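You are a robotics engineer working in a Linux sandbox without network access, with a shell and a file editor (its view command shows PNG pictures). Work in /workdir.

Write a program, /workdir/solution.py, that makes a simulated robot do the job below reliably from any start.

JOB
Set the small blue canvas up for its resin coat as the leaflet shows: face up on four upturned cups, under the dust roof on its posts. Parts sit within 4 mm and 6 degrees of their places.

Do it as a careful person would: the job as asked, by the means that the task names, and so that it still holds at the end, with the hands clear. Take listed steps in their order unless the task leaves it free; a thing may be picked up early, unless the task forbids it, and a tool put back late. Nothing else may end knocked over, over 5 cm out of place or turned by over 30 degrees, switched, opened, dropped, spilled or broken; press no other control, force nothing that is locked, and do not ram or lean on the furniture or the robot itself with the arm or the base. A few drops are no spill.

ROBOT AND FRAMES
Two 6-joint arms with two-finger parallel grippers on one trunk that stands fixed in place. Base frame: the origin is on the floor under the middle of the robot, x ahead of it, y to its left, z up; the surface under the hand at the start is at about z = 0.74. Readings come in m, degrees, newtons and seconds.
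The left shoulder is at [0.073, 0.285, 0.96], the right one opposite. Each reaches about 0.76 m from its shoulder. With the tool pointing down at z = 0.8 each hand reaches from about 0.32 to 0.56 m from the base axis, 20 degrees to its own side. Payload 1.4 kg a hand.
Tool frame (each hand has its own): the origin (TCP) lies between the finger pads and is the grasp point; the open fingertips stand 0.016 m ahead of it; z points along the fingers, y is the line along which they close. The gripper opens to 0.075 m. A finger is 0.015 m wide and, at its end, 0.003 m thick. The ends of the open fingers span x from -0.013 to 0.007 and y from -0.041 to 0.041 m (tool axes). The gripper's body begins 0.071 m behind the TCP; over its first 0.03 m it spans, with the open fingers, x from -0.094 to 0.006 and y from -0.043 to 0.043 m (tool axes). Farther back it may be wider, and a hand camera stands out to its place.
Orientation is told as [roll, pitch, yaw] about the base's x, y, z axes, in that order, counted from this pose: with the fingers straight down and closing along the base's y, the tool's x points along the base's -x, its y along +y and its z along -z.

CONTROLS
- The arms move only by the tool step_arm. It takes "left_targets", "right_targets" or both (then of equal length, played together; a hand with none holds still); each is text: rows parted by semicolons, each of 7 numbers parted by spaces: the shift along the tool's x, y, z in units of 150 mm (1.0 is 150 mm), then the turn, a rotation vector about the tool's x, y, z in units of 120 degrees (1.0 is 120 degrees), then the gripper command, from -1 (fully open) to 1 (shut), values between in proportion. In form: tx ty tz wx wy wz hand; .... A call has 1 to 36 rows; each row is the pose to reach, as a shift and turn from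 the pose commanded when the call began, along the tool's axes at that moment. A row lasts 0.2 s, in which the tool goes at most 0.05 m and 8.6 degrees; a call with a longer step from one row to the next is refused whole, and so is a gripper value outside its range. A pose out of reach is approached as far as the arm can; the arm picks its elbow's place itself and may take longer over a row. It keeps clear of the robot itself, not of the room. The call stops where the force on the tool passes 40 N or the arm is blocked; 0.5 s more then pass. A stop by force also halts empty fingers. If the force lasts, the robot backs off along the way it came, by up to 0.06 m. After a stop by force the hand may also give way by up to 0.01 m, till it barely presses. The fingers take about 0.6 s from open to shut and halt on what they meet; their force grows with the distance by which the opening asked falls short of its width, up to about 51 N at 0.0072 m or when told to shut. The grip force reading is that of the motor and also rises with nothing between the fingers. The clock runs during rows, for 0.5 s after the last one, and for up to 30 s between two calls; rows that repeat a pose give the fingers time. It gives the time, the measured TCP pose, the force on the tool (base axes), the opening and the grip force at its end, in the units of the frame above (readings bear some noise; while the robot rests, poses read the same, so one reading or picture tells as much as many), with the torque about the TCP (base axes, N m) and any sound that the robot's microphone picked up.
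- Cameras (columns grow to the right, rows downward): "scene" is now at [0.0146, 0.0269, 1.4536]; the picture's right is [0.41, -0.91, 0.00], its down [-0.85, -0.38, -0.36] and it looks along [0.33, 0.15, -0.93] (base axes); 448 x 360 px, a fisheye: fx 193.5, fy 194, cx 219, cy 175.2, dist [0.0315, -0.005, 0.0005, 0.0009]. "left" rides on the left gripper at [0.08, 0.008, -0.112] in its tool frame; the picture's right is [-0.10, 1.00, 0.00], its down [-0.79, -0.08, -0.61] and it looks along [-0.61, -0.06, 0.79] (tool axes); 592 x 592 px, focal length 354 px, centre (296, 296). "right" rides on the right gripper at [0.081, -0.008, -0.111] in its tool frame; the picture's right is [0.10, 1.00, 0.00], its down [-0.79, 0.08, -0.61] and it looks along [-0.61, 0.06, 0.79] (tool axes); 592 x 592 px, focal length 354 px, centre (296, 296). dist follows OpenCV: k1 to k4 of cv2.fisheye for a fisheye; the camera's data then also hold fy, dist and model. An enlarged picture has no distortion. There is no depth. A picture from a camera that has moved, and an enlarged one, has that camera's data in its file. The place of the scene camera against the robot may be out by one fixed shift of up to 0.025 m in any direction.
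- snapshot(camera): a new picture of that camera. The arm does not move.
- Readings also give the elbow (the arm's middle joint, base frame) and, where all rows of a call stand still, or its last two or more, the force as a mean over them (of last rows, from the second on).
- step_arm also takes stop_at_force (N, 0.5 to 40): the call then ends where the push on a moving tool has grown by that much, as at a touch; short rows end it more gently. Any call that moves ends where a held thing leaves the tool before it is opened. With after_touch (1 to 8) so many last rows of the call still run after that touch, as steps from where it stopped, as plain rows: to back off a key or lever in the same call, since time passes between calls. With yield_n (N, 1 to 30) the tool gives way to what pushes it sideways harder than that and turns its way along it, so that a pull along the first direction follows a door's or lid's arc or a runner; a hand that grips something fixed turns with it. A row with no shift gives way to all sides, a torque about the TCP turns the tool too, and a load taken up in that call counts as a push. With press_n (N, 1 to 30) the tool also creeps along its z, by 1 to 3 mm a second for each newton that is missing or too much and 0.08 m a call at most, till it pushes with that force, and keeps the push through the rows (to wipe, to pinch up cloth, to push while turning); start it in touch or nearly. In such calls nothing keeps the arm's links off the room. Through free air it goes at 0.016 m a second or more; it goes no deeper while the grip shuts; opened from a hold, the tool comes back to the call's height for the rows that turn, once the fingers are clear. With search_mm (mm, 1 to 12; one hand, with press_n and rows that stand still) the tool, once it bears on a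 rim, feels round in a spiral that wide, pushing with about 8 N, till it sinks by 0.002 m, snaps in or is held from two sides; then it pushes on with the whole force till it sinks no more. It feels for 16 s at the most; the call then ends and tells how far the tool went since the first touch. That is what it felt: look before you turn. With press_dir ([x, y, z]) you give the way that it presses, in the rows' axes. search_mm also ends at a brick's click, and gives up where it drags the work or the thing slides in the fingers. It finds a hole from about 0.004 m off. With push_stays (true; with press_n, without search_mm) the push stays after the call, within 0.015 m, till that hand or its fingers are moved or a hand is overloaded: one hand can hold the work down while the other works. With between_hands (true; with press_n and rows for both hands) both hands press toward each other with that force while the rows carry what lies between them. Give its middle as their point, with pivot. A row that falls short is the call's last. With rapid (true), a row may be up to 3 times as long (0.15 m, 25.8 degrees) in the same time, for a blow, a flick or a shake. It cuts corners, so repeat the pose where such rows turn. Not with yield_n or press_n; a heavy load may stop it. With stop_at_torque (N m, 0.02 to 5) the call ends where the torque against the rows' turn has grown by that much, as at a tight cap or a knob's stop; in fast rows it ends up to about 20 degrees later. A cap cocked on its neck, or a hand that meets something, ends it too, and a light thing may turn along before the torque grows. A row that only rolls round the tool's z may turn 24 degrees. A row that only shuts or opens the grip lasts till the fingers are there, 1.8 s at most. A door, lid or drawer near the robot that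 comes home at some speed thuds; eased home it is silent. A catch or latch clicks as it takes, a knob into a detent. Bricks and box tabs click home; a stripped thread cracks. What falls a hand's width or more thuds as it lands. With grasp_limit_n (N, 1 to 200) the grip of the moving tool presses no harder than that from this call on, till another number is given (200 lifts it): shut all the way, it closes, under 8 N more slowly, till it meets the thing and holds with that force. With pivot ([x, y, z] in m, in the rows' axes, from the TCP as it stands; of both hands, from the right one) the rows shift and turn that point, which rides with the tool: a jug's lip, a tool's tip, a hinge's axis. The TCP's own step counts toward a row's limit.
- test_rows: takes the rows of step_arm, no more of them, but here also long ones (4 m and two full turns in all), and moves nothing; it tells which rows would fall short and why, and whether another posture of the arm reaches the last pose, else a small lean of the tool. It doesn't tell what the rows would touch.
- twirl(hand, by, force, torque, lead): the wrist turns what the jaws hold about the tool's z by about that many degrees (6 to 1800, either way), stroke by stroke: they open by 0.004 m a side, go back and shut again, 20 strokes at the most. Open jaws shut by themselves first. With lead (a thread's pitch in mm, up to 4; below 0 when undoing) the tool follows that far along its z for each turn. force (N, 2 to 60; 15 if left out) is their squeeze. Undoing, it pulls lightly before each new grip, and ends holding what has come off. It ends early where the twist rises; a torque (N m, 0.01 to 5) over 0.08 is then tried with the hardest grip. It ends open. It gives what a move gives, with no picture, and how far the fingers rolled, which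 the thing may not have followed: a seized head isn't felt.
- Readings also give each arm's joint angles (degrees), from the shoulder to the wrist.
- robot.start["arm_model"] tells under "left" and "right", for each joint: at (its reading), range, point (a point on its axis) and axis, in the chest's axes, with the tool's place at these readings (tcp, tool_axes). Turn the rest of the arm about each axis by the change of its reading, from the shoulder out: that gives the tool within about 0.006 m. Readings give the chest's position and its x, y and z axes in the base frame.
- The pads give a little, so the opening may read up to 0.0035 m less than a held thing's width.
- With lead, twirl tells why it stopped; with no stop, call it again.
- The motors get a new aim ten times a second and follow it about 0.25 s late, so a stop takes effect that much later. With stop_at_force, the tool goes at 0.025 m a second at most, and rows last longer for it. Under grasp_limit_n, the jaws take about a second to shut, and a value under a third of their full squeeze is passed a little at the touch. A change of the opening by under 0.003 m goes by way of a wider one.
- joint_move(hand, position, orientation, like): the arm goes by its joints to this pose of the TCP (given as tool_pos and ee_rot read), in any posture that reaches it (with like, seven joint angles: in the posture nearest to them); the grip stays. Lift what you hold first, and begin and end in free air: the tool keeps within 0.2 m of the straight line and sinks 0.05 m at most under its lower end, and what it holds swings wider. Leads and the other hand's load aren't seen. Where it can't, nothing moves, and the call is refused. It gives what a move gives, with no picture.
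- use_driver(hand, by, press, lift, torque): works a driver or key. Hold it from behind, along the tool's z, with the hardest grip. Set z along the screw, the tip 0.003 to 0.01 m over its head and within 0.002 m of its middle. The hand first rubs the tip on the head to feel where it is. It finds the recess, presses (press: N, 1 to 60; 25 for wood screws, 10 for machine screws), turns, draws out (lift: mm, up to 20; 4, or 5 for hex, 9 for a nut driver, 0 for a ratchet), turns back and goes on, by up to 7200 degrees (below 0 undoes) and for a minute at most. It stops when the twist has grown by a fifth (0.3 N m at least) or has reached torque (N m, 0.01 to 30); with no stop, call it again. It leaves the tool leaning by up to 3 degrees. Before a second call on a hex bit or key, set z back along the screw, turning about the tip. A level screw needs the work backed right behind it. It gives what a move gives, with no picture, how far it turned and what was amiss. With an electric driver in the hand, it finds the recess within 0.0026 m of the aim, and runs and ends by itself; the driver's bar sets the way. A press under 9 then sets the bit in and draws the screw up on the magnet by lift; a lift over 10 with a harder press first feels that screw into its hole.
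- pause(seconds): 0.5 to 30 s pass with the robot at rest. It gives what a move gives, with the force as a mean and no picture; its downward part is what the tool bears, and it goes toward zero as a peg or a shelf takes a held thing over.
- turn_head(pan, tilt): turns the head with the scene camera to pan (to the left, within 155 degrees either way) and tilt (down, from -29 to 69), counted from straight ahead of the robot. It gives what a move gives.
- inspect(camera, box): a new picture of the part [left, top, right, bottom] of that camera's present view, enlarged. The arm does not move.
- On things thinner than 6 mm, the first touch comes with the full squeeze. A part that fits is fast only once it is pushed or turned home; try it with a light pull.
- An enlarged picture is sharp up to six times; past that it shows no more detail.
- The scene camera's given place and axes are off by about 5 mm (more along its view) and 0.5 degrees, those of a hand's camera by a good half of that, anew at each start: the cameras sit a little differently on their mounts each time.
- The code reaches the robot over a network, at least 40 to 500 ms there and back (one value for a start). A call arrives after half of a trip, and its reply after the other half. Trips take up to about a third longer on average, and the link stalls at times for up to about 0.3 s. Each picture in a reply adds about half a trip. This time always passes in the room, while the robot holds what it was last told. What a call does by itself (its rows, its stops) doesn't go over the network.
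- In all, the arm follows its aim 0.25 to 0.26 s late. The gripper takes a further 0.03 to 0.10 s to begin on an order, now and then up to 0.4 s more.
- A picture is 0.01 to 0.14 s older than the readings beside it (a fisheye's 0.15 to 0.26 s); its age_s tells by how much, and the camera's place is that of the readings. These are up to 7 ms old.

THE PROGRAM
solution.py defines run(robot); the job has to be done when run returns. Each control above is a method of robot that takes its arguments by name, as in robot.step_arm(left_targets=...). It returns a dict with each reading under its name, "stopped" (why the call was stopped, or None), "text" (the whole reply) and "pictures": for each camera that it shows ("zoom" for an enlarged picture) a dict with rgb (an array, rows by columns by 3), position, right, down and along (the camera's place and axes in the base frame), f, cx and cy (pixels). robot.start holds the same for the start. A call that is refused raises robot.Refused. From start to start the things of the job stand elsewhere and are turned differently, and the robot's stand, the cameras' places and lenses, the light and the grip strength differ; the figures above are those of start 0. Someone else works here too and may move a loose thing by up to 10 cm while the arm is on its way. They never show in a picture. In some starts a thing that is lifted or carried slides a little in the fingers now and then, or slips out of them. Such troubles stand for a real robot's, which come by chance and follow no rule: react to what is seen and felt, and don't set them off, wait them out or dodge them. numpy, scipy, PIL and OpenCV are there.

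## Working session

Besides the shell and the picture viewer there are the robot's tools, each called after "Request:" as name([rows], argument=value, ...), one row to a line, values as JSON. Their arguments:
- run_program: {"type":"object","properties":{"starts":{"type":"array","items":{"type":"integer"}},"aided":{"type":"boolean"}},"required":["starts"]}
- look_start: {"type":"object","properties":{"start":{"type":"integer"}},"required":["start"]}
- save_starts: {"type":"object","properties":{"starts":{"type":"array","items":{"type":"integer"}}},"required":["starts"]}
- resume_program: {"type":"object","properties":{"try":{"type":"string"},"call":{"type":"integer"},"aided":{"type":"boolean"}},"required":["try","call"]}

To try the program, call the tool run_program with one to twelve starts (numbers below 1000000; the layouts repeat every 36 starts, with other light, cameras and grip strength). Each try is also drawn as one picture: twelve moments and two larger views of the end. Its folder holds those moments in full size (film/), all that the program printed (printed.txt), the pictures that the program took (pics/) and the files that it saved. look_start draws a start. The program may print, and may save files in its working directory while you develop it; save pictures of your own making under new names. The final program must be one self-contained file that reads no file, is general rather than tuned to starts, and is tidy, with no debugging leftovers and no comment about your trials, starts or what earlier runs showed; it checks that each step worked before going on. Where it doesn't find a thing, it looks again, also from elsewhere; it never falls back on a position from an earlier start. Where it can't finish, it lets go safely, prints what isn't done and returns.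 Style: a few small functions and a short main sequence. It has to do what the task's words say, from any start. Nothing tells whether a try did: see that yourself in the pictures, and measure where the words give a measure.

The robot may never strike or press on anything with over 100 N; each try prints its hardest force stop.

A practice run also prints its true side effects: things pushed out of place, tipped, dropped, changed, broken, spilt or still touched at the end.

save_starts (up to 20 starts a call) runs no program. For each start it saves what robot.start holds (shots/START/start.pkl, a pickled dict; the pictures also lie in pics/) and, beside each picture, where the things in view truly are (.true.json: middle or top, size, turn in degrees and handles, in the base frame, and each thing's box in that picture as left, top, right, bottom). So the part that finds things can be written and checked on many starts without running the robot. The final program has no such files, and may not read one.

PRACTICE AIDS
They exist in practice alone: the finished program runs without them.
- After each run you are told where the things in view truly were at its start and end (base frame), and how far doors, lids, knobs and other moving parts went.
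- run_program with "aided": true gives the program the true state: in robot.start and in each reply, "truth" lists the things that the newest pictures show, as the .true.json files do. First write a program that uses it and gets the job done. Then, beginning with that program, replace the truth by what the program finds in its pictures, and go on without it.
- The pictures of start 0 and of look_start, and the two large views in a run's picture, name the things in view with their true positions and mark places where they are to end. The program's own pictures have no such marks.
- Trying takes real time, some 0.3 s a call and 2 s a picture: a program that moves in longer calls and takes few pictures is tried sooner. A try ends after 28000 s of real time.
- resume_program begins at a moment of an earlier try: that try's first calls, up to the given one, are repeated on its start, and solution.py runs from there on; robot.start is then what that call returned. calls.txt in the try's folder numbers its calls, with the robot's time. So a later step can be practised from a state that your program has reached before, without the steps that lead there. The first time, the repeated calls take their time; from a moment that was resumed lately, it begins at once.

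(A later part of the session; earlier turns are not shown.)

```bash
cd /workdir; cat src/60_bench.py
```

```text
# ---------------------------------------------------------------- the table as the head camera sees it

NEARBY, ON_TABLE, ROUGHLY = np.outer([1, 3, 8], [.002, .002, 0, 0, 0, 1])
ASKEW, LEANING = [.006, .006, .003, 6, 6, 4], [.001, .001, 0, 2.5, 2.5, 0]
GRID = np.stack(np.meshgrid(np.arange(.17, .8, .008), np.arange(-.8, .56, .008), TABLE), -1)[:, :, 0]
STANDING = {"canvas": shift(z=BLOCK_TOP), "post": shift(z=FLOOR)}
TOPS = {"tray": FLOOR, "canvas": CANVAS_THICK, "roof": SKIRT + .002}
COVERS = {"cup": ["roof", "canvas"], "canvas": ["roof"], "post": ["roof"]}
FALLEN = {"cup": [shift(-.02, 0, .0255) @ turn("y", 98), shift(z=CUP_HEIGHT) @ DOWN, shift(z=.01) @ turn("y", 22)],
          "post": [shift(-.06, 0, .008) @ turn("y", 90), shift(-.055, 0, .006) @ turn("y", 66)]}
# Round a fallen part's supposed axis: angles off it with the number of guesses at each, and their spread.
CONES = {"cup": ([(0, 1), (45, 5), (90, 8), (135, 5), (180, 1)], 15), "post": ([(0, 1), (12, 6), (25, 10)], 6)}


class Bench:
    """The robot, its latest readings and a map of the parts."""

    def __init__(self, robot):
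        self.robot, self.now, self.parts = robot, robot.start, []
        self.knocks = 0  # stops by force so far
        self.arms = {side: Arm(self, side) for side in SIDES}
        self.fisheye = self.head = None  # the head camera's lens and pose

    def call(self, control, **arguments):
        try:
            reply = getattr(self.robot, control)(**arguments)
        except self.robot.Refused as refusal:
            raise Trouble(f"{control} was refused: {refusal}") from None
        if "left_tool_pos" in reply:
            self.now = reply
        self.knocks += "force" in (reply["stopped"] or "")
        return reply

    def all(self, name):
        return [part for part in self.parts if part.name == name]

    def the(self, name):
        return self.all(name)[0]

    def carrier(self, part):
        return next((arm for arm in self.arms.values() if arm.held is part), None)

    def base(self, part):
        """The tray or the holder, if the part has been stood in it, else the part itself."""
        if part.name in ("cup", "canvas", "post", "roof") and lean(part.at) < 20 and not self.carrier(part):
            for base in self.all("tray") + self.all("holder") * (part.name == "post"):
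                if distance([*part.at[:2, 3], TABLE + FLOOR], base.solids()) < 0:
                    return base
        return part

    def slots(self):
        return [self.the("holder").at @ shift(*slot, FLOOR) for slot in SLOTS]

    def face(self, pan, tilt):
        self.call("turn_head", pan=pan, tilt=tilt)
        self.call("pause", seconds=1)
        self.fisheye = self.call("snapshot", camera="scene")["pictures"]["scene"]
        self.head = camera_pose(self.fisheye)

    def enlarge(self, camera, pixels):
        size = np.array(self.robot.start["pictures"][camera]["rgb"].shape[1::-1])
        low, high = np.clip(pixels.min(0), 0, size), np.clip(pixels.max(0), 0, size)
        half = np.minimum(np.maximum((high - low) * .55 + 4, size[1] / 11), size / 2)
        middle = np.clip((low + high) / 2, half, size - half)
        box = np.r_[middle - half, middle + half].astype(int).tolist()
        return self.call("inspect", camera=camera, box=box)["pictures"]["zoom"]

    def picture(self, points):
        lens, local = self.fisheye, apply(inv(self.head), points)
        radius = norm(local[:, :2], axis=1, keepdims=True)
        angle = np.arctan2(radius, local[:, 2:])
        bent = angle * (1 + sum(k * angle ** (2 * i + 2) for i, k in enumerate(lens["dist"])))
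        return self.enlarge("scene", [lens["cx"], lens["cy"]] + local[:, :2] / radius * bent * [lens["f"], lens["fy"]])

    def view(self, picture):
        view = View(picture, self.head)
        for arm in self.arms.values():
            centres, radii = arm_balls(arm.frames(arm.joints()), arm.width())
            rim = ring(1, 0, ANY, gap=.3)[:, :3] @ self.head[:3, :3].T
            for centre, radius in zip(centres, radii):
                view.cover(centre + rim * (1.15 * radius + .003))
        return view

    def look(self, points):
        """An enlarged picture of these points from the head, with the arms masked."""
        return self.view(self.picture(points))

    def overview(self):
        """The whole table with the arms out of the way, joined from enlarged pictures."""
        for arm in self.arms.values():
            arm.park()
        whole = {"rgb": np.zeros((560, 1240, 3), np.uint8), "f": 540, "cx": 620, "cy": 280}
        for y in (-.62, .38, .05, -.28):
            tile = self.picture([(x, y + d, TABLE) for x in (.2, .8) for d in (-.2, .2)])
            scale = whole["f"] / tile["f"]
            place = [whole[c] - .5 - scale * (tile[c] - .5) for c in ("cx", "cy")]
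            cv2.warpAffine(np.ascontiguousarray(tile["rgb"], np.uint8), np.c_[np.eye(2) * scale, place], (1240, 560),
                           whole["rgb"], borderMode=cv2.BORDER_TRANSPARENT)
        return self.view(whole)

    def fit(self, view, part, guess, spread=ON_TABLE):
        """Fits a part near a guess; the spread is along the table's axes, about its foot or, lying, its middle."""
        middle = pose(part.corners(pose()).mean(0) * (lean(guess) > 20), guess[:3, :3].T)
        return part.fit(view, guess, about(middle, spread), self.parts)

    def fit_views(self, views, part, at, spread):
        """Fits a part in one view after the other."""
        fit, tray = None, self.the("tray")
        for view in views:
            fit = part.fit(view, at, np.c_[spread, about(inv(at) @ tray.at, 1) @ view.doubt], self.parts, fit)
            at, spread = fit.at, fit.spread
        return fit

    def refit(self, part, guess=None, spread=ON_TABLE):
        """Fits a part near where it is expected, in an enlarged picture."""
        guess = part.at if guess is None else guess
        room = np.vstack([part.corners(shift(*corner * spread[0]) @ guess) for corner in CORNERS])
        return self.fit(self.look(room), part, guess, spread)

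    def seek(self, view, part, stance=pose(), turns=None, places=GRID):
        """The likeliest poses of a part anywhere on the table, the best first."""
        turns = turn("z", np.arange(0, part.period or 1, 6.) if turns is None else turns)
        guesses = candidates(view, part.edges_at(stance), part.warmth, places, turns @ stance, 10)
        return sorted((self.fit(view, part, at) for at in guesses), key=lambda fit: -fit.count * fit.share)

    def add(self, name, at):
        part = Part(name, at)
        fit = self.refit(part)
        part.at, part.lost = fit.at, fit.share < .45
        self.parts.append(part)
        return part

    def survey(self, pan, tilt):
        """Maps all parts, after setting the head camera's pose right by the tray, which lies level."""
        self.face(pan, tilt)
        self.parts = []
        view, tray = self.overview(), Part("tray")
        seen = self.refit(tray, self.seek(view, tray)[0].at, [.015, .015, .015, .5, .5, 2]).at
        level = shift(*seen[:2, 3], TABLE) @ turn("z", yaw(seen))
        self.head = view.at = level @ inv(seen) @ self.head
        self.add("tray", level)
        canvas = self.add("canvas", self.seek(view, Part("canvas"), STANDING["canvas"])[0].at)
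        canvas.painting = face_of(self.look(canvas.corners()), canvas.at, 70)
        self.add("roof", self.seek(view, Part("roof"))[0].at)
        holder = Part("holder", self.seek(view, Part("full holder"))[0].at)
        self.parts += [holder, Part("block", canvas.at @ inv(STANDING["canvas"]))]
        self.parts += [Part("post", slot) for slot in sorted(self.slots(), key=lambda slot: apart(slot, pose()))]
        self.settle_on(holder, [self.refit(holder)], .5)
        for fit in self.seek(view, Part("cup"))[:4]:
            self.add("cup", fit.at)
        leaflets = self.seek(view, Part("leaflet"), turns=np.arange(-114, -62, 4))
        self.parts.append(Part("leaflet", leaflets[0].at))
        for part in self.parts:
            part.last_view = view

    def ground(self, points, part):
        """Those points set down on the table or on the other flat parts that lie on it."""
        points = points * [1, 1, 0] + [0, 0, TABLE]
        for base, top in [(self.the(name), top) for name, top in TOPS.items() if name != part.name]:
            over = distance(points * [1, 1, 0] + [0, 0, base.at[2, 3] + top / 2], base.solids()) < 0
            points[..., 2] = np.where(over, base.at[2, 3] + top, points[..., 2])
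        return points

    def resting(self, part, at):
        """That pose set level: as high as the part's place if it is near that, else no lower than it first stood."""
        place = part.home if part.place is None else self.the("tray").at @ part.place
        height = place[2, 3] if apart(at, place) < .06 else max(part.home[2, 3], self.ground(at[:3, 3], part)[2])
        return shift(*at[:2, 3], height) @ turn("z", yaw(at))

    def guesses(self, view, part):
        """Where in a view, apart from others of its kind, a part may stand or have fallen, each with its spread."""
        for other in self.all(part.name):
            if other is not part and not other.lost:
                view.cover(np.vstack([other.corners(shift(*corner * .003) @ other.at) for corner in CORNERS]))
        places = self.ground(GRID, part) if part.name in FALLEN else GRID
        upright = self.seek(view, part, STANDING.get(part.name, pose()), places=places)[:2]
        found = [(self.resting(part, fit.at), ON_TABLE) for fit in upright]
        view.cover(self.the("leaflet").corners()[:8])
        for stance in FALLEN.get(part.name, []):
            found += [(fit.at, ASKEW) for fit in self.seek(view, part, stance, np.arange(0, 360, 8), places)[:2]]
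        return found

    def settle_on(self, part, fits, enough):
        """Takes the best of some fits as a part's pose, if it is good enough; what stands in it goes along."""
        best = max(fits, key=Fit.merit, default=None)
        part.touched = part.lost = best is None or best.share < enough
        if not part.lost:
            turned = yaw(inv(part.at) @ best.at)
            at = best.at @ turn("z", wrap(turned, part.period or 360) - turned)
            for rider in [other for other in self.parts if other is not part and self.base(other) is part]:
                rider.at = at @ inv(part.at) @ rider.at
                rider.touched |= part.name == "holder"
            part.at = at
        return not part.lost

    def relocate(self, view, part):
        """Looks for a part round where it was and, unless it is plainly there, all over the table."""
        if part.name == "post" and self.base(part).name == "holder":  # it can lean in its loose hole
            slot = min(self.slots(), key=lambda slot: apart(slot, part.at))
            if self.settle_on(part, [self.refit(part, slot, LEANING)], .6):
                return
        if lean(part.at) < 10:
            part.at = self.resting(part, part.at)
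        near = max((self.refit(part, spread=spread) for spread in (ON_TABLE, ROUGHLY)), key=Fit.merit)
        self.settle_on(part, [near], .5)
        if not self.seated(part, .02 if part.period else .005) and near.share < .8:
            far = [self.refit(part, *guess) for guess in self.guesses(view.changed_since(part.last_view), part)]
            self.settle_on(part, [near] + [fit for fit in far if fit.share > near.share + .2], .6)

    def update(self):
        """Looks at every part again, more closely at the canvas and at what was touched or seems to have moved."""
        view, canvas, block = self.overview(), self.the("canvas"), self.the("block")
        on_block = apart(canvas.at, block.at) < .01
        for part in self.parts:
            if part.name not in ("block", "leaflet") and not self.carrier(part):
                fit = self.fit(view, part, part.at, NEARBY)
                still = fit.hidden or (fit.share > .5 and apart(fit.at, part.at) < .002 and part.name != "canvas")
                if part.touched or part.lost or not (still or (self.seated(part, .01) and self.cover(part))):
                    self.relocate(view, part)
                part.last_view = part.last_view if part.lost else view
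        if on_block and apart(canvas.at, block.at) > .025:  # moved that far, it has taken its block along
            canvas.home, block.at = canvas.at, canvas.at @ inv(STANDING["canvas"])

    def scout(self, part):
        """Looks for a part that the head does not see, with the hands' cameras from above."""
        for arm, swing in itertools.product(self.arms.values(), (-30, 30)):
            arm.travel(np.r_[swing, arm.rest[1:]], FULL_OPEN)
            view = arm.look()
            arm.park()
            if self.settle_on(part, [self.fit(view, part, *guess) for guess in self.guesses(view, part)], .8):
                return
        raise Trouble(f"the {part.name} is not to be found")

    def second_sight(self, part):
        """A hand's view of a part, as free and as far round its axis from the head's as can be, and its spread."""
        def worth(option):
            arm, q = option
            eye = (inv(part.at) @ arm.frames(q)[-1] @ arm.mount)[:3, 3]
            return len(part.unhidden(part.at, self.parts)(eye)) ** 2 * abs(np.cross(eye, head)[2])
        head, middle = (inv(part.at) @ self.head)[:3, 3], part.corners().mean(0)
        options = [(arm, q) for arm in self.arms.values() if arm.calibrated for q in arm.lookouts(middle)]
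        if not options:
            raise Trouble(f"no arm gets over the {part.name}")
        arm, q = max(options, key=worth)
        arm.travel(q, FULL_OPEN)
        seen = arm.register(self.the("tray"), .003, .4, needed=False)
        arm.park()
        return seen

    def examine(self, part):
        """Fits a part that may lie propped at any angle, in the views of a hand and of the head."""
        middle, (cones, degrees) = pose(part.corners(pose()).mean(0)), CONES[part.name]
        head = self.look(np.vstack([part.corners(shift(*corner * .01) @ part.at) for corner in CORNERS]))
        hand, head.doubt = self.second_sight(part)
        turns = [turn("z", 360 * i / count) @ turn("y", off) for off, count in cones for i in range(count)]
        fits = [self.fit_views([hand, head], part, at, about(middle, [.006] * 3 + [degrees, degrees, 0]))
                for at in part.at @ middle @ turns @ inv(middle)]
        if not self.settle_on(part, [max(fits, key=lambda fit: fit.merit() - fit.stray / 300)], .55):
            raise Trouble(f"the {part.name} is not where it seemed to be")

    def goal(self, part):
        return self.the("tray").at @ part.stop

    def cover(self, part):
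        """The topmost part in the tray that lies over this one's place."""
        covers = [self.the(name) for name in COVERS.get(part.name, []) if not self.carrier(self.the(name))]
        return next((cover for cover in covers if apart(cover.at, self.the("tray").at) < .12), None)

    def seated(self, part, tolerance):
        """Whether a part lies level at its place, to so many metres and as many degrees as millimetres."""
        if part.place is None or part.lost or self.carrier(part):
            return False
        off = inv(self.the("tray").at @ part.place) @ part.at
        return lean(off) < 5 and max(norm(off[:3, 3]), abs(wrap(yaw(off), part.period or 1)) / 1000) < tolerance
```

Request:
run_program(starts=[197,198,199,200])

```text
start 197: the program ran to its end; ended at 749 s after 437 calls; force stops 0; side effects: none; picture: runs/056_start197/film.png
truly, at the start (base frame, m): drip tray middle [0.369, 0.059, 0.753], turned -95.0 degrees; riser cup middle [0.272, -0.369, 0.762], turned -176.0 degrees; riser cup middle [0.237, -0.222, 0.762], turned -19.0 degrees; riser cup middle [0.256, -0.3, 0.762], turned -90.0 degrees; riser cup middle [0.35, -0.144, 0.762], turned -95.0 degrees; small blue canvas middle [0.476, -0.202, 0.784], turned -89.0 degrees; roof post middle [0.395, -0.329, 0.804], turned -92.0 degrees; roof post middle [0.439, -0.33, 0.804], turned -92.0 degrees; roof post middle [0.483, -0.331, 0.804], turned -92.0 degrees; roof post middle [0.527, -0.332, 0.804], turned -92.0 degrees; dust roof middle [0.381, 0.334, 0.766], turned -89.0 degrees; post holder middle [0.461, -0.33, 0.753], turned -92.0 degrees; coating leaflet middle [0.611, 0.196, 0.873], turned -87.0 degrees; yellow t-shirt middle [0.393, -0.581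, 0.766], its own corners (two of the hem, then the upper outer ends) [[0.411, -0.589, 0.741], [0.377, -0.531, 0.741], [0.355, -0.494, 0.745], [0.459, -0.654, 0.741]], the middle of its top edge [0.392, -0.466, 0.741], 24% lying open
truly, at the end (base frame, m): drip tray middle [0.37, 0.057, 0.753], turned -94.0 degrees; riser cup middle [0.325, 0.109, 0.766], turned -55.0 degrees; riser cup middle [0.317, 0.009, 0.766], turned 18.0 degrees; small blue canvas middle [0.37, 0.057, 0.798], turned -94.0 degrees; roof post middle [0.463, 0.155, 0.804], turned 6.0 degrees; roof post middle [0.294, 0.168, 0.804], turned -22.0 degrees; roof post middle [0.448, -0.054, 0.804], turned -58.0 degrees; roof post middle [0.278, -0.042, 0.804], turned -34.0 degrees; dust roof middle [0.37, 0.056, 0.87], turned -94.0 degrees; yellow t-shirt middle [0.393, -0.581, 0.766], its own corners (two of the hem, then the upper outer ends) [[0.411, -0.589, 0.741], [0.377, -0.531, 0.741], [0.355, -0.494, 0.745], [0.459, -0.654, 0.741]], the middle of its top edge [0.392, -0.466, 0.741], 24% lying open; red tape gun middle [0.395, 0.589, 0.769], turned 10.0 degrees; brown carton back bottom flap middle [0.273, 0.865, 0.751], turned to 0.0 degrees (shut 90.0, open 0.0); post holder middle [0.457, -0.33, 0.753], turned -92.0 degrees
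truly, parts that move: brown carton back bottom flap turns from 90 (shut) to 0 (open) degrees: 0 at the start, 0 to 0 on the way, 0 at the end; brown carton right bottom flap turns from 90 (shut) to 0 (open) degrees: -0 at the start, -0 to -0 on the way, -0 at the end; brown carton right wall turns from 90 (shut) to 0 (open) degrees: 2 at the start, 2 to 2 on the way, 2 at the end
The canvas lies on its cups under the roof.

start 198: the program ran to its end; ended at 785 s after 461 calls; force stops 0; side effects: none; picture: runs/056_start198/film.png
truly, at the start (base frame, m): drip tray middle [0.401, 0.061, 0.753], turned 91.0 degrees; riser cup middle [0.309, -0.134, 0.762], turned -76.0 degrees; riser cup middle [0.349, -0.334, 0.762], turned -72.0 degrees; riser cup middle [0.24, -0.33, 0.762], turned 106.0 degrees; riser cup middle [0.354, -0.246, 0.762], turned -179.0 degrees; small blue canvas middle [0.499, -0.204, 0.784], turned -89.0 degrees; roof post middle [0.444, -0.331, 0.804], turned -92.0 degrees; roof post middle [0.488, -0.332, 0.804], turned -92.0 degrees; roof post middle [0.532, -0.334, 0.804], turned -92.0 degrees; roof post middle [0.576, -0.336, 0.804], turned -92.0 degrees; dust roof middle [0.415, 0.326, 0.766], turned -91.0 degrees; yellow t-shirt middle [0.443, -0.581, 0.766], its own corners (two of the hem, then the upper outer ends) [[0.461, -0.589, 0.741], [0.427, -0.531, 0.741], [0.405, -0.494, 0.745], [0.509, -0.654, 0.741]], the middle of its top edge [0.442, -0.466, 0.741], 24% lying open; canvas block middle [0.499, -0.204, 0.757], turned -89.0 degrees; post holder middle [0.51, -0.333, 0.753], turned -92.0 degrees
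truly, at the end (base frame, m): drip tray middle [0.4, 0.06, 0.753], turned 90.0 degrees; riser cup middle [0.351, 0.009, 0.766], turned 79.0 degrees; riser cup middle [0.351, 0.11, 0.766], turned -137.0 degrees; small blue canvas middle [0.4, 0.06, 0.798], turned -180.0 degrees; roof post middle [0.484, 0.166, 0.804], turned -10.0 degrees; roof post middle [0.315, 0.164, 0.804], turned -30.0 degrees; roof post middle [0.486, -0.044, 0.804], turned -59.0 degrees; roof post middle [0.316, -0.046, 0.804], turned -47.0 degrees; dust roof middle [0.399, 0.06, 0.87], turned -90.0 degrees; yellow t-shirt middle [0.443, -0.581, 0.766], its own corners (two of the hem, then the upper outer ends) [[0.461, -0.589, 0.741], [0.427, -0.531, 0.741], [0.405, -0.494, 0.745], [0.509, -0.654, 0.741]], the middle of its top edge [0.442, -0.466, 0.741], 24% lying open; red tape gun middle [0.445, 0.589, 0.769], turned 10.0 degrees
truly, parts that move: brown carton right bottom flap turns from 90 (shut) to 0 (open) degrees: -0 at the start, -0 to -0 on the way, -0 at the end
Trouble: the left arm stopped: stopped in row 12 (left hand): the held thing left the tool; the commanded pose is now the measured one
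The canvas lies on its cups under the roof.

start 199: the program ran to its end; ended at 838 s after 477 calls; force stops 0; side effects: none; picture: runs/056_start199/film.png
truly, at the start (base frame, m): drip tray middle [0.486, -0.105, 0.753], turned -90.0 degrees; riser cup middle [0.34, -0.296, 0.762], turned -102.0 degrees; riser cup middle [0.45, -0.29, 0.762], turned -110.0 degrees; riser cup middle [0.367, -0.537, 0.762], turned -12.0 degrees; riser cup middle [0.332, -0.142, 0.762], turned 100.0 degrees; small blue canvas middle [0.584, -0.365, 0.784], turned -90.0 degrees; dust roof middle [0.508, 0.168, 0.766], turned -80.0 degrees; canvas block middle [0.584, -0.365, 0.757], turned -90.0 degrees; post holder middle [0.548, -0.491, 0.753], turned -94.0 degrees
truly, at the end (base frame, m): drip tray middle [0.486, -0.105, 0.753], turned -90.0 degrees; riser cup middle [0.436, -0.154, 0.766], turned -78.0 degrees; riser cup middle [0.436, -0.054, 0.766], turned 86.0 degrees; small blue canvas middle [0.485, -0.104, 0.798], turned 0.0 degrees; roof post middle [0.571, 0.0, 0.804], turned -60.0 degrees; roof post middle [0.571, -0.21, 0.804], turned -60.0 degrees; roof post middle [0.401, 0.0, 0.804], turned -13.0 degrees; roof post middle [0.401, -0.21, 0.804], turned -54.0 degrees; dust roof middle [0.487, -0.106, 0.87], turned -90.0 degrees; brown carton back bottom flap middle [0.372, 0.715, 0.751], turned to 0.0 degrees (shut 90.0, open 0.0); brown carton back wall middle [0.461, 0.715, 0.751], turned to 178.0 degrees (shut 90.0, open 0.0)
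truly, parts that move: brown carton back bottom flap turns from 90 (shut) to 0 (open) degrees: 0 at the start, 0 to 0 on the way, 0 at the end; brown carton back wall turns from 90 (shut) to 0 (open) degrees: 178 at the start, 178 to 178 on the way, 178 at the end; brown carton right bottom flap turns from 90 (shut) to 0 (open) degrees: -0 at the start, -0 to -0 on the way, -0 at the end; brown carton right wall turns from 90 (shut) to 0 (open) degrees: 2 at the start, 2 to 2 on the way, 2 at the end
Trouble: the cup is not where it was
The canvas lies on its cups under the roof.

start 200: the program ran to its end; ended at 1017 s after 456 calls; force stops 0; side effects: none; picture: runs/056_start200/film.png
truly, at the start (base frame, m): drip tray middle [0.454, -0.035, 0.753], turned -98.0 degrees; riser cup middle [0.347, -0.239, 0.762], turned -98.0 degrees; riser cup middle [0.322, -0.334, 0.762], turned 171.0 degrees; riser cup middle [0.34, -0.432, 0.762], turned 103.0 degrees; riser cup middle [0.28, -0.141, 0.762], turned 131.0 degrees; small blue canvas middle [0.52, -0.31, 0.784], turned -100.0 degrees; roof post middle [0.41, -0.433, 0.804], turned -90.0 degrees; roof post middle [0.454, -0.433, 0.804], turned -90.0 degrees; roof post middle [0.498, -0.433, 0.804], turned -90.0 degrees; roof post middle [0.542, -0.433, 0.804], turned -90.0 degrees; dust roof middle [0.412, 0.247, 0.766], turned 170.0 degrees; yellow t-shirt middle [0.443, -0.681, 0.766], its own corners (two of the hem, then the upper outer ends) [[0.461, -0.689, 0.741], [0.427, -0.631, 0.741], [0.405, -0.594, 0.745], [0.509, -0.754, 0.741]], the middle of its top edge [0.442, -0.566, 0.741], 24% lying open; post holder middle [0.476, -0.433, 0.753], turned -90.0 degrees;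 canvas block middle [0.52, -0.31, 0.757], turned -100.0 degrees; coating leaflet middle [0.69, 0.005, 0.873], turned -90.0 degrees
truly, at the end (base frame, m): drip tray middle [0.453, -0.036, 0.753], turned -99.0 degrees; riser cup middle [0.397, -0.078, 0.766], turned -143.0 degrees; riser cup middle [0.413, 0.022, 0.766], turned 111.0 degrees; small blue canvas middle [0.454, -0.035, 0.798], turned -99.0 degrees; roof post middle [0.554, 0.054, 0.804], turned -46.0 degrees; roof post middle [0.386, 0.081, 0.804], turned -22.0 degrees; roof post middle [0.521, -0.153, 0.804], turned -58.0 degrees; roof post middle [0.353, -0.127, 0.804], turned -45.0 degrees; dust roof middle [0.452, -0.036, 0.87], turned 81.0 degrees; brown carton back bottom flap middle [0.322, 0.765, 0.751], turned to 0.0 degrees (shut 90.0, open 0.0); yellow t-shirt middle [0.443, -0.681, 0.766], its own corners (two of the hem, then the upper outer ends) [[0.461, -0.689, 0.741], [0.427, -0.631, 0.741], [0.405, -0.594, 0.745], [0.509, -0.754, 0.741]], the middle of its top edge [0.442, -0.566, 0.741], 24% lying open; red tape gun middle [0.445, 0.489, 0.769], turned 10.0 degrees; post holder middle [0.474, -0.431, 0.753], turned -90.0 degrees; brown carton back wall middle [0.411, 0.765, 0.751], turned to 178.0 degrees (shut 90.0, open 0.0)
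truly, parts that move: brown carton back bottom flap turns from 90 (shut) to 0 (open) degrees: 0 at the start, 0 to 0 on the way, 0 at the end; brown carton back wall turns from 90 (shut) to 0 (open) degrees: 178 at the start, 178 to 178 on the way, 178 at the end; brown carton right bottom flap turns from 90 (shut) to 0 (open) degrees: -0 at the start, -0 to -0 on the way, -0 at the end; brown carton right wall turns from 90 (shut) to 0 (open) degrees: 2 at the start, 2 to 2 on the way, 2 at the end
Trouble: the cup is not where it was
The canvas lies on its cups under the roof.
```

View /workdir/runs/056_start198/film.png

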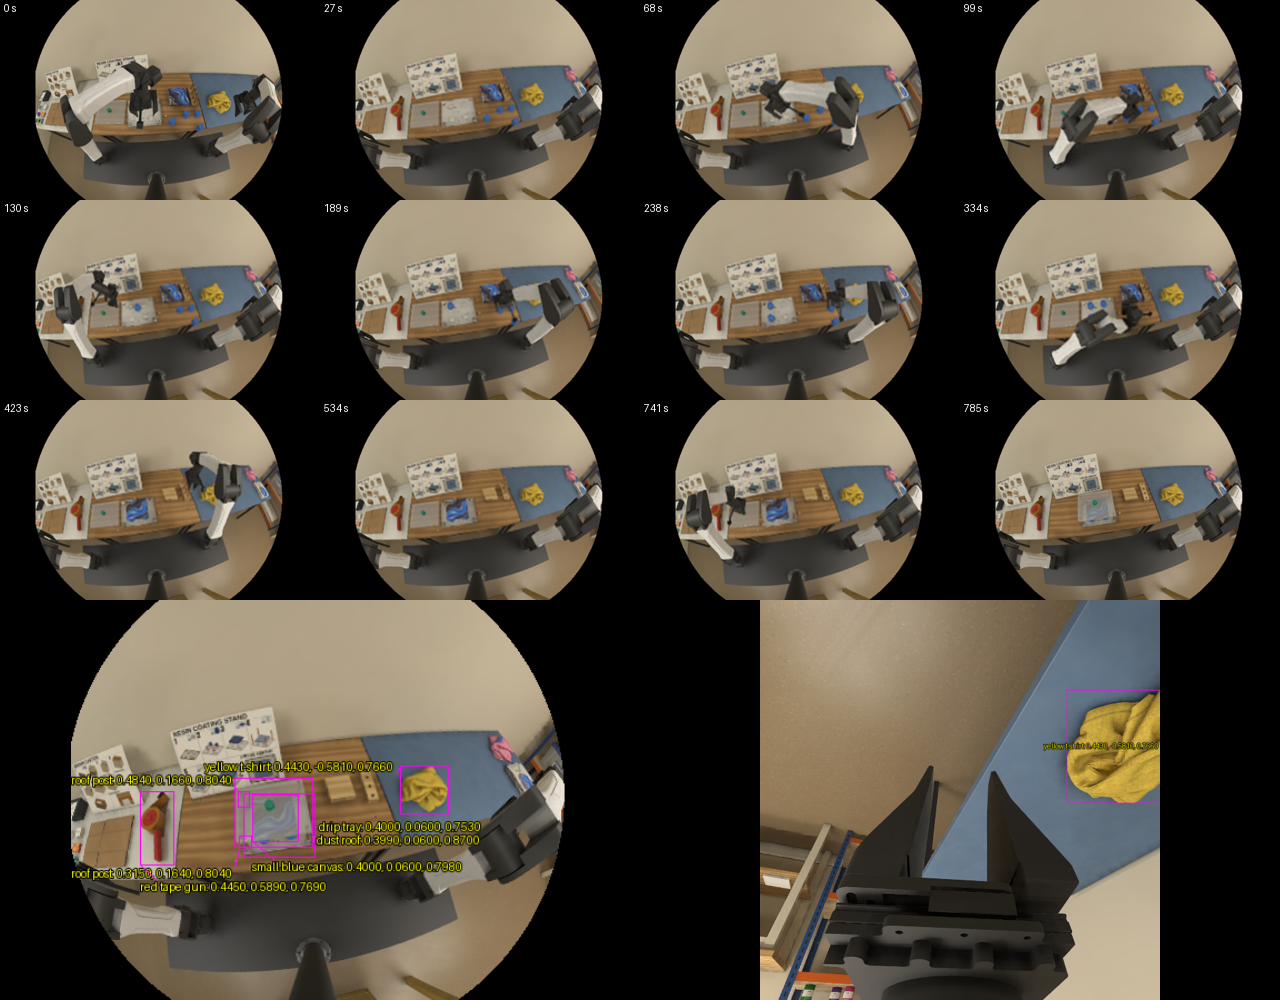

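```bash
cd /workdir; grep -n "left the tool" runs/056_start198/calls.txt | cut -c1-300; head -5 runs/056_start198/calls.txt | cut -c1-200; ls runs/056_start198
```

```text
1 1.2 s turn_head
2 2.8 s pause
3 2.8 s snapshot
4 3.6 s joint_move
5 7.8 s step_arm
calls.txt
film
film.png
pics
printed.txt
solution.py
```

Request:
run_program(starts=[24,25,26,27,28,29])

```text
start 24: the program ran to its end; ended at 589 s after 346 calls; force stops 0; side effects: none; picture: runs/057_start24/film.png
truly, at the start (base frame, m): drip tray middle [0.462, -0.078, 0.753], turned -90.0 degrees; riser cup middle [0.274, -0.313, 0.762], turned -101.0 degrees; riser cup middle [0.306, -0.483, 0.762], turned -3.0 degrees; riser cup middle [0.435, -0.32, 0.762], turned 44.0 degrees; riser cup middle [0.245, -0.193, 0.762], turned 28.0 degrees; small blue canvas middle [0.593, -0.305, 0.784], turned -96.0 degrees; roof post middle [0.415, -0.444, 0.804], turned -90.0 degrees; roof post middle [0.459, -0.444, 0.804], turned -90.0 degrees; roof post middle [0.503, -0.444, 0.804], turned -90.0 degrees; roof post middle [0.547, -0.444, 0.804], turned -90.0 degrees; dust roof middle [0.407, 0.229, 0.766], turned -169.0 degrees; yellow t-shirt middle [0.443, -0.681, 0.766], its own corners (two of the hem, then the upper outer ends) [[0.461, -0.689, 0.741], [0.427, -0.63, 0.741], [0.405, -0.594, 0.745], [0.509, -0.754, 0.741]], the middle of its top edge [0.443, -0.566, 0.741], 24% lying open; post holder middle [0.481, -0.444, 0.753], turned -90.0 degrees; coating leaflet middle [0.681, 0.053, 0.873], turned -91.0 degrees
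truly, at the end (base frame, m): drip tray middle [0.405, -0.041, 0.753], turned -90.0 degrees; riser cup middle [0.355, -0.089, 0.766], turned -60.0 degrees; riser cup middle [0.456, 0.008, 0.766], turned 91.0 degrees; riser cup middle [0.355, 0.008, 0.766], turned 5.0 degrees; small blue canvas middle [0.404, -0.048, 0.798], turned 1.0 degrees; roof post middle [0.415, -0.444, 0.804], turned -90.0 degrees; roof post middle [0.459, -0.444, 0.804], turned -90.0 degrees; roof post middle [0.503, -0.444, 0.804], turned -90.0 degrees; roof post middle [0.547, -0.444, 0.804], turned -90.0 degrees; dust roof middle [0.407, 0.229, 0.766], turned -169.0 degrees; brown carton back bottom flap middle [0.322, 0.765, 0.751], turned to 0.0 degrees (shut 90.0, open 0.0); red tape gun middle [0.445, 0.489, 0.769], turned 10.0 degrees; yellow t-shirt middle [0.443, -0.681, 0.766], its own corners (two of the hem, then the upper outer ends) [[0.461, -0.689, 0.741], [0.427, -0.63, 0.741], [0.405, -0.594, 0.745], [0.509, -0.754, 0.741]], the middle of its top edge [0.443, -0.566, 0.741], 24% lying open; brown carton back wall middle [0.411, 0.765, 0.751], turned to 178.0 degrees (shut 90.0, open 0.0); post holder middle [0.481, -0.444, 0.753], turned -90.0 degrees
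truly, parts that move: brown carton back bottom flap turns from 90 (shut) to 0 (open) degrees: 0 at the start, 0 to 0 on the way, 0 at the end; brown carton back wall turns from 90 (shut) to 0 (open) degrees: 178 at the start, 178 to 178 on the way, 178 at the end; brown carton right bottom flap turns from 90 (shut) to 0 (open) degrees: -0 at the start, -0 to -0 on the way, -0 at the end; brown carton right wall turns from 90 (shut) to 0 (open) degrees: 2 at the start, 2 to 2 on the way, 2 at the end
Trouble: the tray is not where it was
Trouble: the canvas has slid in the fingers
Trouble: the canvas is not where it was
Trouble: no arm gets at the cup
Trouble: no arm gets at the cup
Trouble: no arm gets at the cup
Trouble: no arm gets at the cup
Trouble: no arm gets at the cup
Trouble: no arm gets at the cup
Trouble: no arm gets at the cup
Trouble: no arm gets at the cup
Trouble: no arm gets at the cup
Not in place: cup, cup, cup, cup, canvas, post, post, post, post, roof

start 25: the program ran to its end; ended at 953 s after 521 calls; force stops 0; side effects: none; picture: runs/057_start25/film.png
truly, at the start (base frame, m): drip tray middle [0.491, 0.011, 0.753], turned -99.0 degrees; riser cup middle [0.399, -0.297, 0.762], turned 92.0 degrees; riser cup middle [0.304, -0.142, 0.762], turned -141.0 degrees; riser cup middle [0.348, -0.375, 0.762], turned -117.0 degrees; riser cup middle [0.407, -0.183, 0.762], turned -50.0 degrees; small blue canvas middle [0.609, -0.26, 0.784], turned -83.0 degrees; roof post middle [0.492, -0.394, 0.804], turned -87.0 degrees; roof post middle [0.536, -0.392, 0.804], turned -87.0 degrees; roof post middle [0.58, -0.389, 0.804], turned -87.0 degrees; roof post middle [0.624, -0.386, 0.804], turned -87.0 degrees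; dust roof middle [0.416, 0.287, 0.766], turned 178.0 degrees; yellow t-shirt middle [0.493, -0.631, 0.766], its own corners (two of the hem, then the upper outer ends) [[0.511, -0.639, 0.741], [0.477, -0.581, 0.741], [0.455, -0.544, 0.745], [0.559, -0.704, 0.741]], the middle of its top edge [0.492, -0.516, 0.741], 24% lying open; post holder middle [0.558, -0.39, 0.753], turned -87.0 degrees
truly, at the end (base frame, m): drip tray middle [0.49, 0.01, 0.753], turned -98.0 degrees; riser cup middle [0.448, 0.068, 0.766], turned 139.0 degrees; riser cup middle [0.434, -0.032, 0.766], turned -144.0 degrees; small blue canvas middle [0.49, 0.009, 0.798], turned -8.0 degrees; roof post middle [0.59, 0.101, 0.804], turned -27.0 degrees; roof post middle [0.422, 0.126, 0.804], turned -21.0 degrees; roof post middle [0.559, -0.106, 0.804], turned -61.0 degrees; roof post middle [0.392, -0.082, 0.804], turned -50.0 degrees; dust roof middle [0.493, 0.01, 0.87], turned 82.0 degrees; yellow t-shirt middle [0.493, -0.631, 0.766], its own corners (two of the hem, then the upper outer ends) [[0.511, -0.639, 0.741], [0.477, -0.581, 0.741], [0.455, -0.544, 0.745], [0.559, -0.704, 0.741]], the middle of its top edge [0.492, -0.516, 0.741], 24% lying open; brown carton back bottom flap middle [0.372, 0.815, 0.751], turned to 0.0 degrees (shut 90.0, open 0.0)
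truly, parts that move: brown carton right bottom flap turns from 90 (shut) to 0 (open) degrees: -0 at the start, -0 to -0 on the way, -0 at the end; brown carton back bottom flap turns from 90 (shut) to 0 (open) degrees: 0 at the start, 0 to 0 on the way, 0 at the end
Trouble: a post does not enter its socket
Trouble: a post does not enter its socket
The canvas lies on its cups under the roof.

start 26: the program ran to its end; ended at 929 s after 421 calls; force stops 0; side effects: none; picture: runs/057_start26/film.png
truly, at the start (base frame, m): drip tray middle [0.461, -0.006, 0.753], turned -95.0 degrees; riser cup middle [0.302, -0.154, 0.762], turned -3.0 degrees; riser cup middle [0.624, -0.266, 0.762], turned -179.0 degrees; riser cup middle [0.293, -0.238, 0.762], turned -85.0 degrees; riser cup middle [0.369, -0.228, 0.762], turned -94.0 degrees; small blue canvas middle [0.5, -0.241, 0.784], turned -92.0 degrees; roof post middle [0.464, -0.367, 0.804], turned -96.0 degrees; roof post middle [0.508, -0.371, 0.804], turned -96.0 degrees; roof post middle [0.552, -0.376, 0.804], turned -96.0 degrees; roof post middle [0.596, -0.38, 0.804], turned -96.0 degrees; dust roof middle [0.442, 0.289, 0.766], turned -102.0 degrees; canvas block middle [0.5, -0.241, 0.757], turned -92.0 degrees; post holder middle [0.53, -0.373, 0.753], turned -96.0 degrees; yellow t-shirt middle [0.443, -0.631, 0.766], its own corners (two of the hem, then the upper outer ends) [[0.461, -0.639, 0.741], [0.427, -0.581, 0.741], [0.405, -0.544, 0.745], [0.509, -0.704, 0.741]], the middle of its top edge [0.442, -0.516, 0.741], 24% lying open; coating leaflet middle [0.69, 0.055, 0.873], turned -90.0 degrees
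truly, at the end (base frame, m): drip tray middle [0.46, -0.006, 0.753], turned -95.0 degrees; riser cup middle [0.415, 0.047, 0.766], turned -14.0 degrees; riser cup middle [0.405, -0.051, 0.766], turned -85.0 degrees; small blue canvas middle [0.46, -0.006, 0.798], turned 175.0 degrees; roof post middle [0.554, 0.091, 0.804], turned -24.0 degrees; roof post middle [0.385, 0.106, 0.804], turned -25.0 degrees; roof post middle [0.535, -0.118, 0.804], turned -56.0 degrees; roof post middle [0.366, -0.103, 0.804], turned -59.0 degrees; dust roof middle [0.461, -0.006, 0.87], turned -95.0 degrees; yellow t-shirt middle [0.443, -0.631, 0.766], its own corners (two of the hem, then the upper outer ends) [[0.461, -0.639, 0.741], [0.427, -0.581, 0.741], [0.405, -0.544, 0.745], [0.509, -0.704, 0.741]], the middle of its top edge [0.442, -0.516, 0.741], 24% lying open; red tape gun middle [0.445, 0.539, 0.769], turned 10.0 degrees; brown carton back bottom flap middle [0.322, 0.815, 0.751], turned to 0.0 degrees (shut 90.0, open 0.0)
truly, parts that move: brown carton back bottom flap turns from 90 (shut) to 0 (open) degrees: 0 at the start, 0 to 0 on the way, 0 at the end; brown carton right bottom flap turns from 90 (shut) to 0 (open) degrees: -0 at the start, -0 to -0 on the way, -0 at the end
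The canvas lies on its cups under the roof.

start 27: the program ran to its end; ended at 948 s after 487 calls; force stops 0; side effects: none; picture: runs/057_start27/film.png
truly, at the start (base frame, m): drip tray middle [0.41, 0.055, 0.753], turned -160.0 degrees; riser cup middle [0.405, -0.138, 0.762], turned -94.0 degrees; riser cup middle [0.302, -0.227, 0.762], turned -68.0 degrees; riser cup middle [0.329, -0.336, 0.762], turned 33.0 degrees; riser cup middle [0.415, -0.238, 0.762], turned 5.0 degrees; small blue canvas middle [0.553, -0.205, 0.784], turned -84.0 degrees; roof post middle [0.41, -0.333, 0.804], turned -90.0 degrees; roof post middle [0.454, -0.333, 0.804], turned -90.0 degrees; roof post middle [0.498, -0.333, 0.804], turned -90.0 degrees; roof post middle [0.542, -0.333, 0.804], turned -90.0 degrees; dust roof middle [0.461, 0.334, 0.766], turned -90.0 degrees; post holder middle [0.476, -0.333, 0.753], turned -90.0 degrees; canvas block middle [0.553, -0.205, 0.757], turned -84.0 degrees; yellow t-shirt middle [0.443, -0.581, 0.766], its own corners (two of the hem, then the upper outer ends) [[0.461, -0.589, 0.741], [0.427, -0.531, 0.741], [0.405, -0.494, 0.745], [0.509, -0.654, 0.741]], the middle of its top edge [0.442, -0.466, 0.741], 24% lying open; coating leaflet middle [0.687, 0.147, 0.873], turned -88.0 degrees
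truly, at the end (base frame, m): drip tray middle [0.409, 0.055, 0.753], turned -160.0 degrees; riser cup middle [0.38, -0.009, 0.766], turned -44.0 degrees; riser cup middle [0.345, 0.084, 0.766], turned 155.0 degrees; small blue canvas middle [0.41, 0.054, 0.798], turned -160.0 degrees; roof post middle [0.479, 0.171, 0.804], turned -16.0 degrees; roof post middle [0.537, 0.01, 0.804], turned -45.0 degrees; roof post middle [0.281, 0.099, 0.804], turned -29.0 degrees; roof post middle [0.34, -0.062, 0.804], turned -39.0 degrees; dust roof middle [0.41, 0.054, 0.87], turned -160.0 degrees; yellow t-shirt middle [0.443, -0.581, 0.766], its own corners (two of the hem, then the upper outer ends) [[0.461, -0.589, 0.741], [0.427, -0.531, 0.741], [0.405, -0.494, 0.745], [0.509, -0.654, 0.741]], the middle of its top edge [0.442, -0.466, 0.741], 24% lying open; red tape gun middle [0.445, 0.589, 0.769], turned 10.0 degrees
truly, parts that move: brown carton right bottom flap turns from 90 (shut) to 0 (open) degrees: -0 at the start, -0 to -0 on the way, -0 at the end; brown carton back bottom flap turns from 90 (shut) to 0 (open) degrees: 0 at the start, 0 to 0 on the way, 0 at the end
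The canvas lies on its cups under the roof.

start 28: the program ran to its end; ended at 803 s after 446 calls; force stops 0; side effects: none; picture: runs/057_start28/film.png
truly, at the start (base frame, m): drip tray middle [0.491, 0.0, 0.753], turned -90.0 degrees; riser cup middle [0.333, -0.122, 0.762], turned -43.0 degrees; riser cup middle [0.459, -0.288, 0.762], turned -114.0 degrees; riser cup middle [0.342, -0.33, 0.762], turned 176.0 degrees; riser cup middle [0.445, -0.201, 0.762], turned 137.0 degrees; small blue canvas middle [0.609, -0.251, 0.784], turned -92.0 degrees; roof post middle [0.477, -0.394, 0.804], turned -86.0 degrees; roof post middle [0.521, -0.391, 0.804], turned -86.0 degrees; roof post middle [0.565, -0.387, 0.804], turned -86.0 degrees; roof post middle [0.609, -0.384, 0.804], turned -86.0 degrees; dust roof middle [0.499, 0.257, 0.766], turned -176.0 degrees; yellow t-shirt middle [0.493, -0.631, 0.766], its own corners (two of the hem, then the upper outer ends) [[0.511, -0.639, 0.741], [0.477, -0.581, 0.741], [0.455, -0.544, 0.745], [0.559, -0.704, 0.741]], the middle of its top edge [0.492, -0.516, 0.741], 24% lying open; post holder middle [0.543, -0.389, 0.753], turned -86.0 degrees
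truly, at the end (base frame, m): drip tray middle [0.491, -0.002, 0.753], turned -89.0 degrees; riser cup middle [0.441, 0.047, 0.766], turned -18.0 degrees; riser cup middle [0.442, -0.052, 0.766], turned -148.0 degrees; small blue canvas middle [0.491, -0.002, 0.798], turned -89.0 degrees; roof post middle [0.574, 0.104, 0.804], turned -53.0 degrees; roof post middle [0.577, -0.106, 0.804], turned -54.0 degrees; roof post middle [0.405, 0.102, 0.804], turned -29.0 degrees; roof post middle [0.407, -0.108, 0.804], turned -53.0 degrees; dust roof middle [0.492, -0.003, 0.87], turned 91.0 degrees; brown carton back bottom flap middle [0.372, 0.815, 0.751], turned to 0.0 degrees (shut 90.0, open 0.0); red tape gun middle [0.495, 0.539, 0.769], turned 10.0 degrees; yellow t-shirt middle [0.493, -0.631, 0.766], its own corners (two of the hem, then the upper outer ends) [[0.511, -0.639, 0.741], [0.477, -0.581, 0.741], [0.455, -0.544, 0.745], [0.559, -0.704, 0.741]], the middle of its top edge [0.492, -0.516, 0.741], 24% lying open
truly, parts that move: brown carton back bottom flap turns from 90 (shut) to 0 (open) degrees: 0 at the start, 0 to 0 on the way, 0 at the end; brown carton right bottom flap turns from 90 (shut) to 0 (open) degrees: -0 at the start, -0 to -0 on the way, -0 at the end
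Trouble: a post does not enter its socket
The canvas lies on its cups under the roof.

start 29: the program ran to its end; ended at 116 s after 154 calls; force stops 0; side effects: none; picture: runs/057_start29/film.png
truly, at the start (base frame, m): drip tray middle [0.413, -0.055, 0.753], turned 99.0 degrees; riser cup middle [0.279, -0.259, 0.762], turned 0.0 degrees; riser cup middle [0.354, -0.328, 0.762], turned 155.0 degrees; riser cup middle [0.33, -0.428, 0.762], turned -71.0 degrees; riser cup middle [0.731, -0.35, 0.762], turned 180.0 degrees; small blue canvas middle [0.495, -0.302, 0.784], turned -94.0 degrees; roof post middle [0.403, -0.426, 0.804], turned -91.0 degrees; roof post middle [0.447, -0.426, 0.804], turned -91.0 degrees; roof post middle [0.491, -0.427, 0.804], turned -91.0 degrees; roof post middle [0.535, -0.427, 0.804], turned -91.0 degrees; dust roof middle [0.45, 0.227, 0.766], turned -90.0 degrees; yellow t-shirt middle [0.443, -0.681, 0.766], its own corners (two of the hem, then the upper outer ends) [[0.461, -0.689, 0.741], [0.427, -0.631, 0.741], [0.405, -0.594, 0.745], [0.509, -0.754, 0.741]], the middle of its top edge [0.442, -0.566, 0.741], 24% lying open; post holder middle [0.469, -0.427, 0.753], turned -91.0 degrees; canvas block middle [0.495, -0.302, 0.757], turned -94.0 degrees; coating leaflet middle [0.685, 0.057, 0.873], turned -86.0 degrees
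truly, at the end (base frame, m): drip tray middle [0.413, -0.055, 0.753], turned 99.0 degrees; riser cup middle [0.279, -0.259, 0.762], turned 0.0 degrees; riser cup middle [0.354, -0.328, 0.762], turned 155.0 degrees; riser cup middle [0.731, -0.35, 0.762], turned 180.0 degrees; small blue canvas middle [0.495, -0.302, 0.784], turned -94.0 degrees; roof post middle [0.403, -0.426, 0.804], turned -91.0 degrees; roof post middle [0.447, -0.426, 0.804], turned -91.0 degrees; roof post middle [0.491, -0.427, 0.804], turned -91.0 degrees; roof post middle [0.535, -0.427, 0.804], turned -91.0 degrees; dust roof middle [0.45, 0.227, 0.766], turned -90.0 degrees; brown carton back bottom flap middle [0.322, 0.765, 0.751], turned to 0.0 degrees (shut 90.0, open 0.0); red tape gun middle [0.445, 0.489, 0.769], turned 10.0 degrees; yellow t-shirt middle [0.443, -0.681, 0.766], its own corners (two of the hem, then the upper outer ends) [[0.461, -0.689, 0.741], [0.427, -0.631, 0.741], [0.405, -0.594, 0.745], [0.509, -0.754, 0.741]], the middle of its top edge [0.442, -0.566, 0.741], 24% lying open; brown carton back wall middle [0.411, 0.765, 0.751], turned to 178.0 degrees (shut 90.0, open 0.0)
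truly, parts that move: brown carton back bottom flap turns from 90 (shut) to 0 (open) degrees: 0 at the start, 0 to 0 on the way, 0 at the end; brown carton back wall turns from 90 (shut) to 0 (open) degrees: 178 at the start, 178 to 178 on the way, 178 at the end; brown carton right bottom flap turns from 90 (shut) to 0 (open) degrees: -0 at the start, -0 to -0 on the way, -0 at the end; brown carton right wall turns from 90 (shut) to 0 (open) degrees: 2 at the start, 2 to 2 on the way, 2 at the end
Trouble: no arm gets at the cup
Trouble: no arm gets over the cup
Trouble: no arm gets over the cup
Trouble: no arm gets over the cup
Trouble: no arm gets over the cup
Trouble: no arm gets over the cup
Trouble: no arm gets over the cup
Trouble: no arm gets over the cup
Trouble: no arm gets over the cup
Trouble: no arm gets over the cup
Not in place: cup, cup, cup, cup, canvas, post, post, post, post, roof
```

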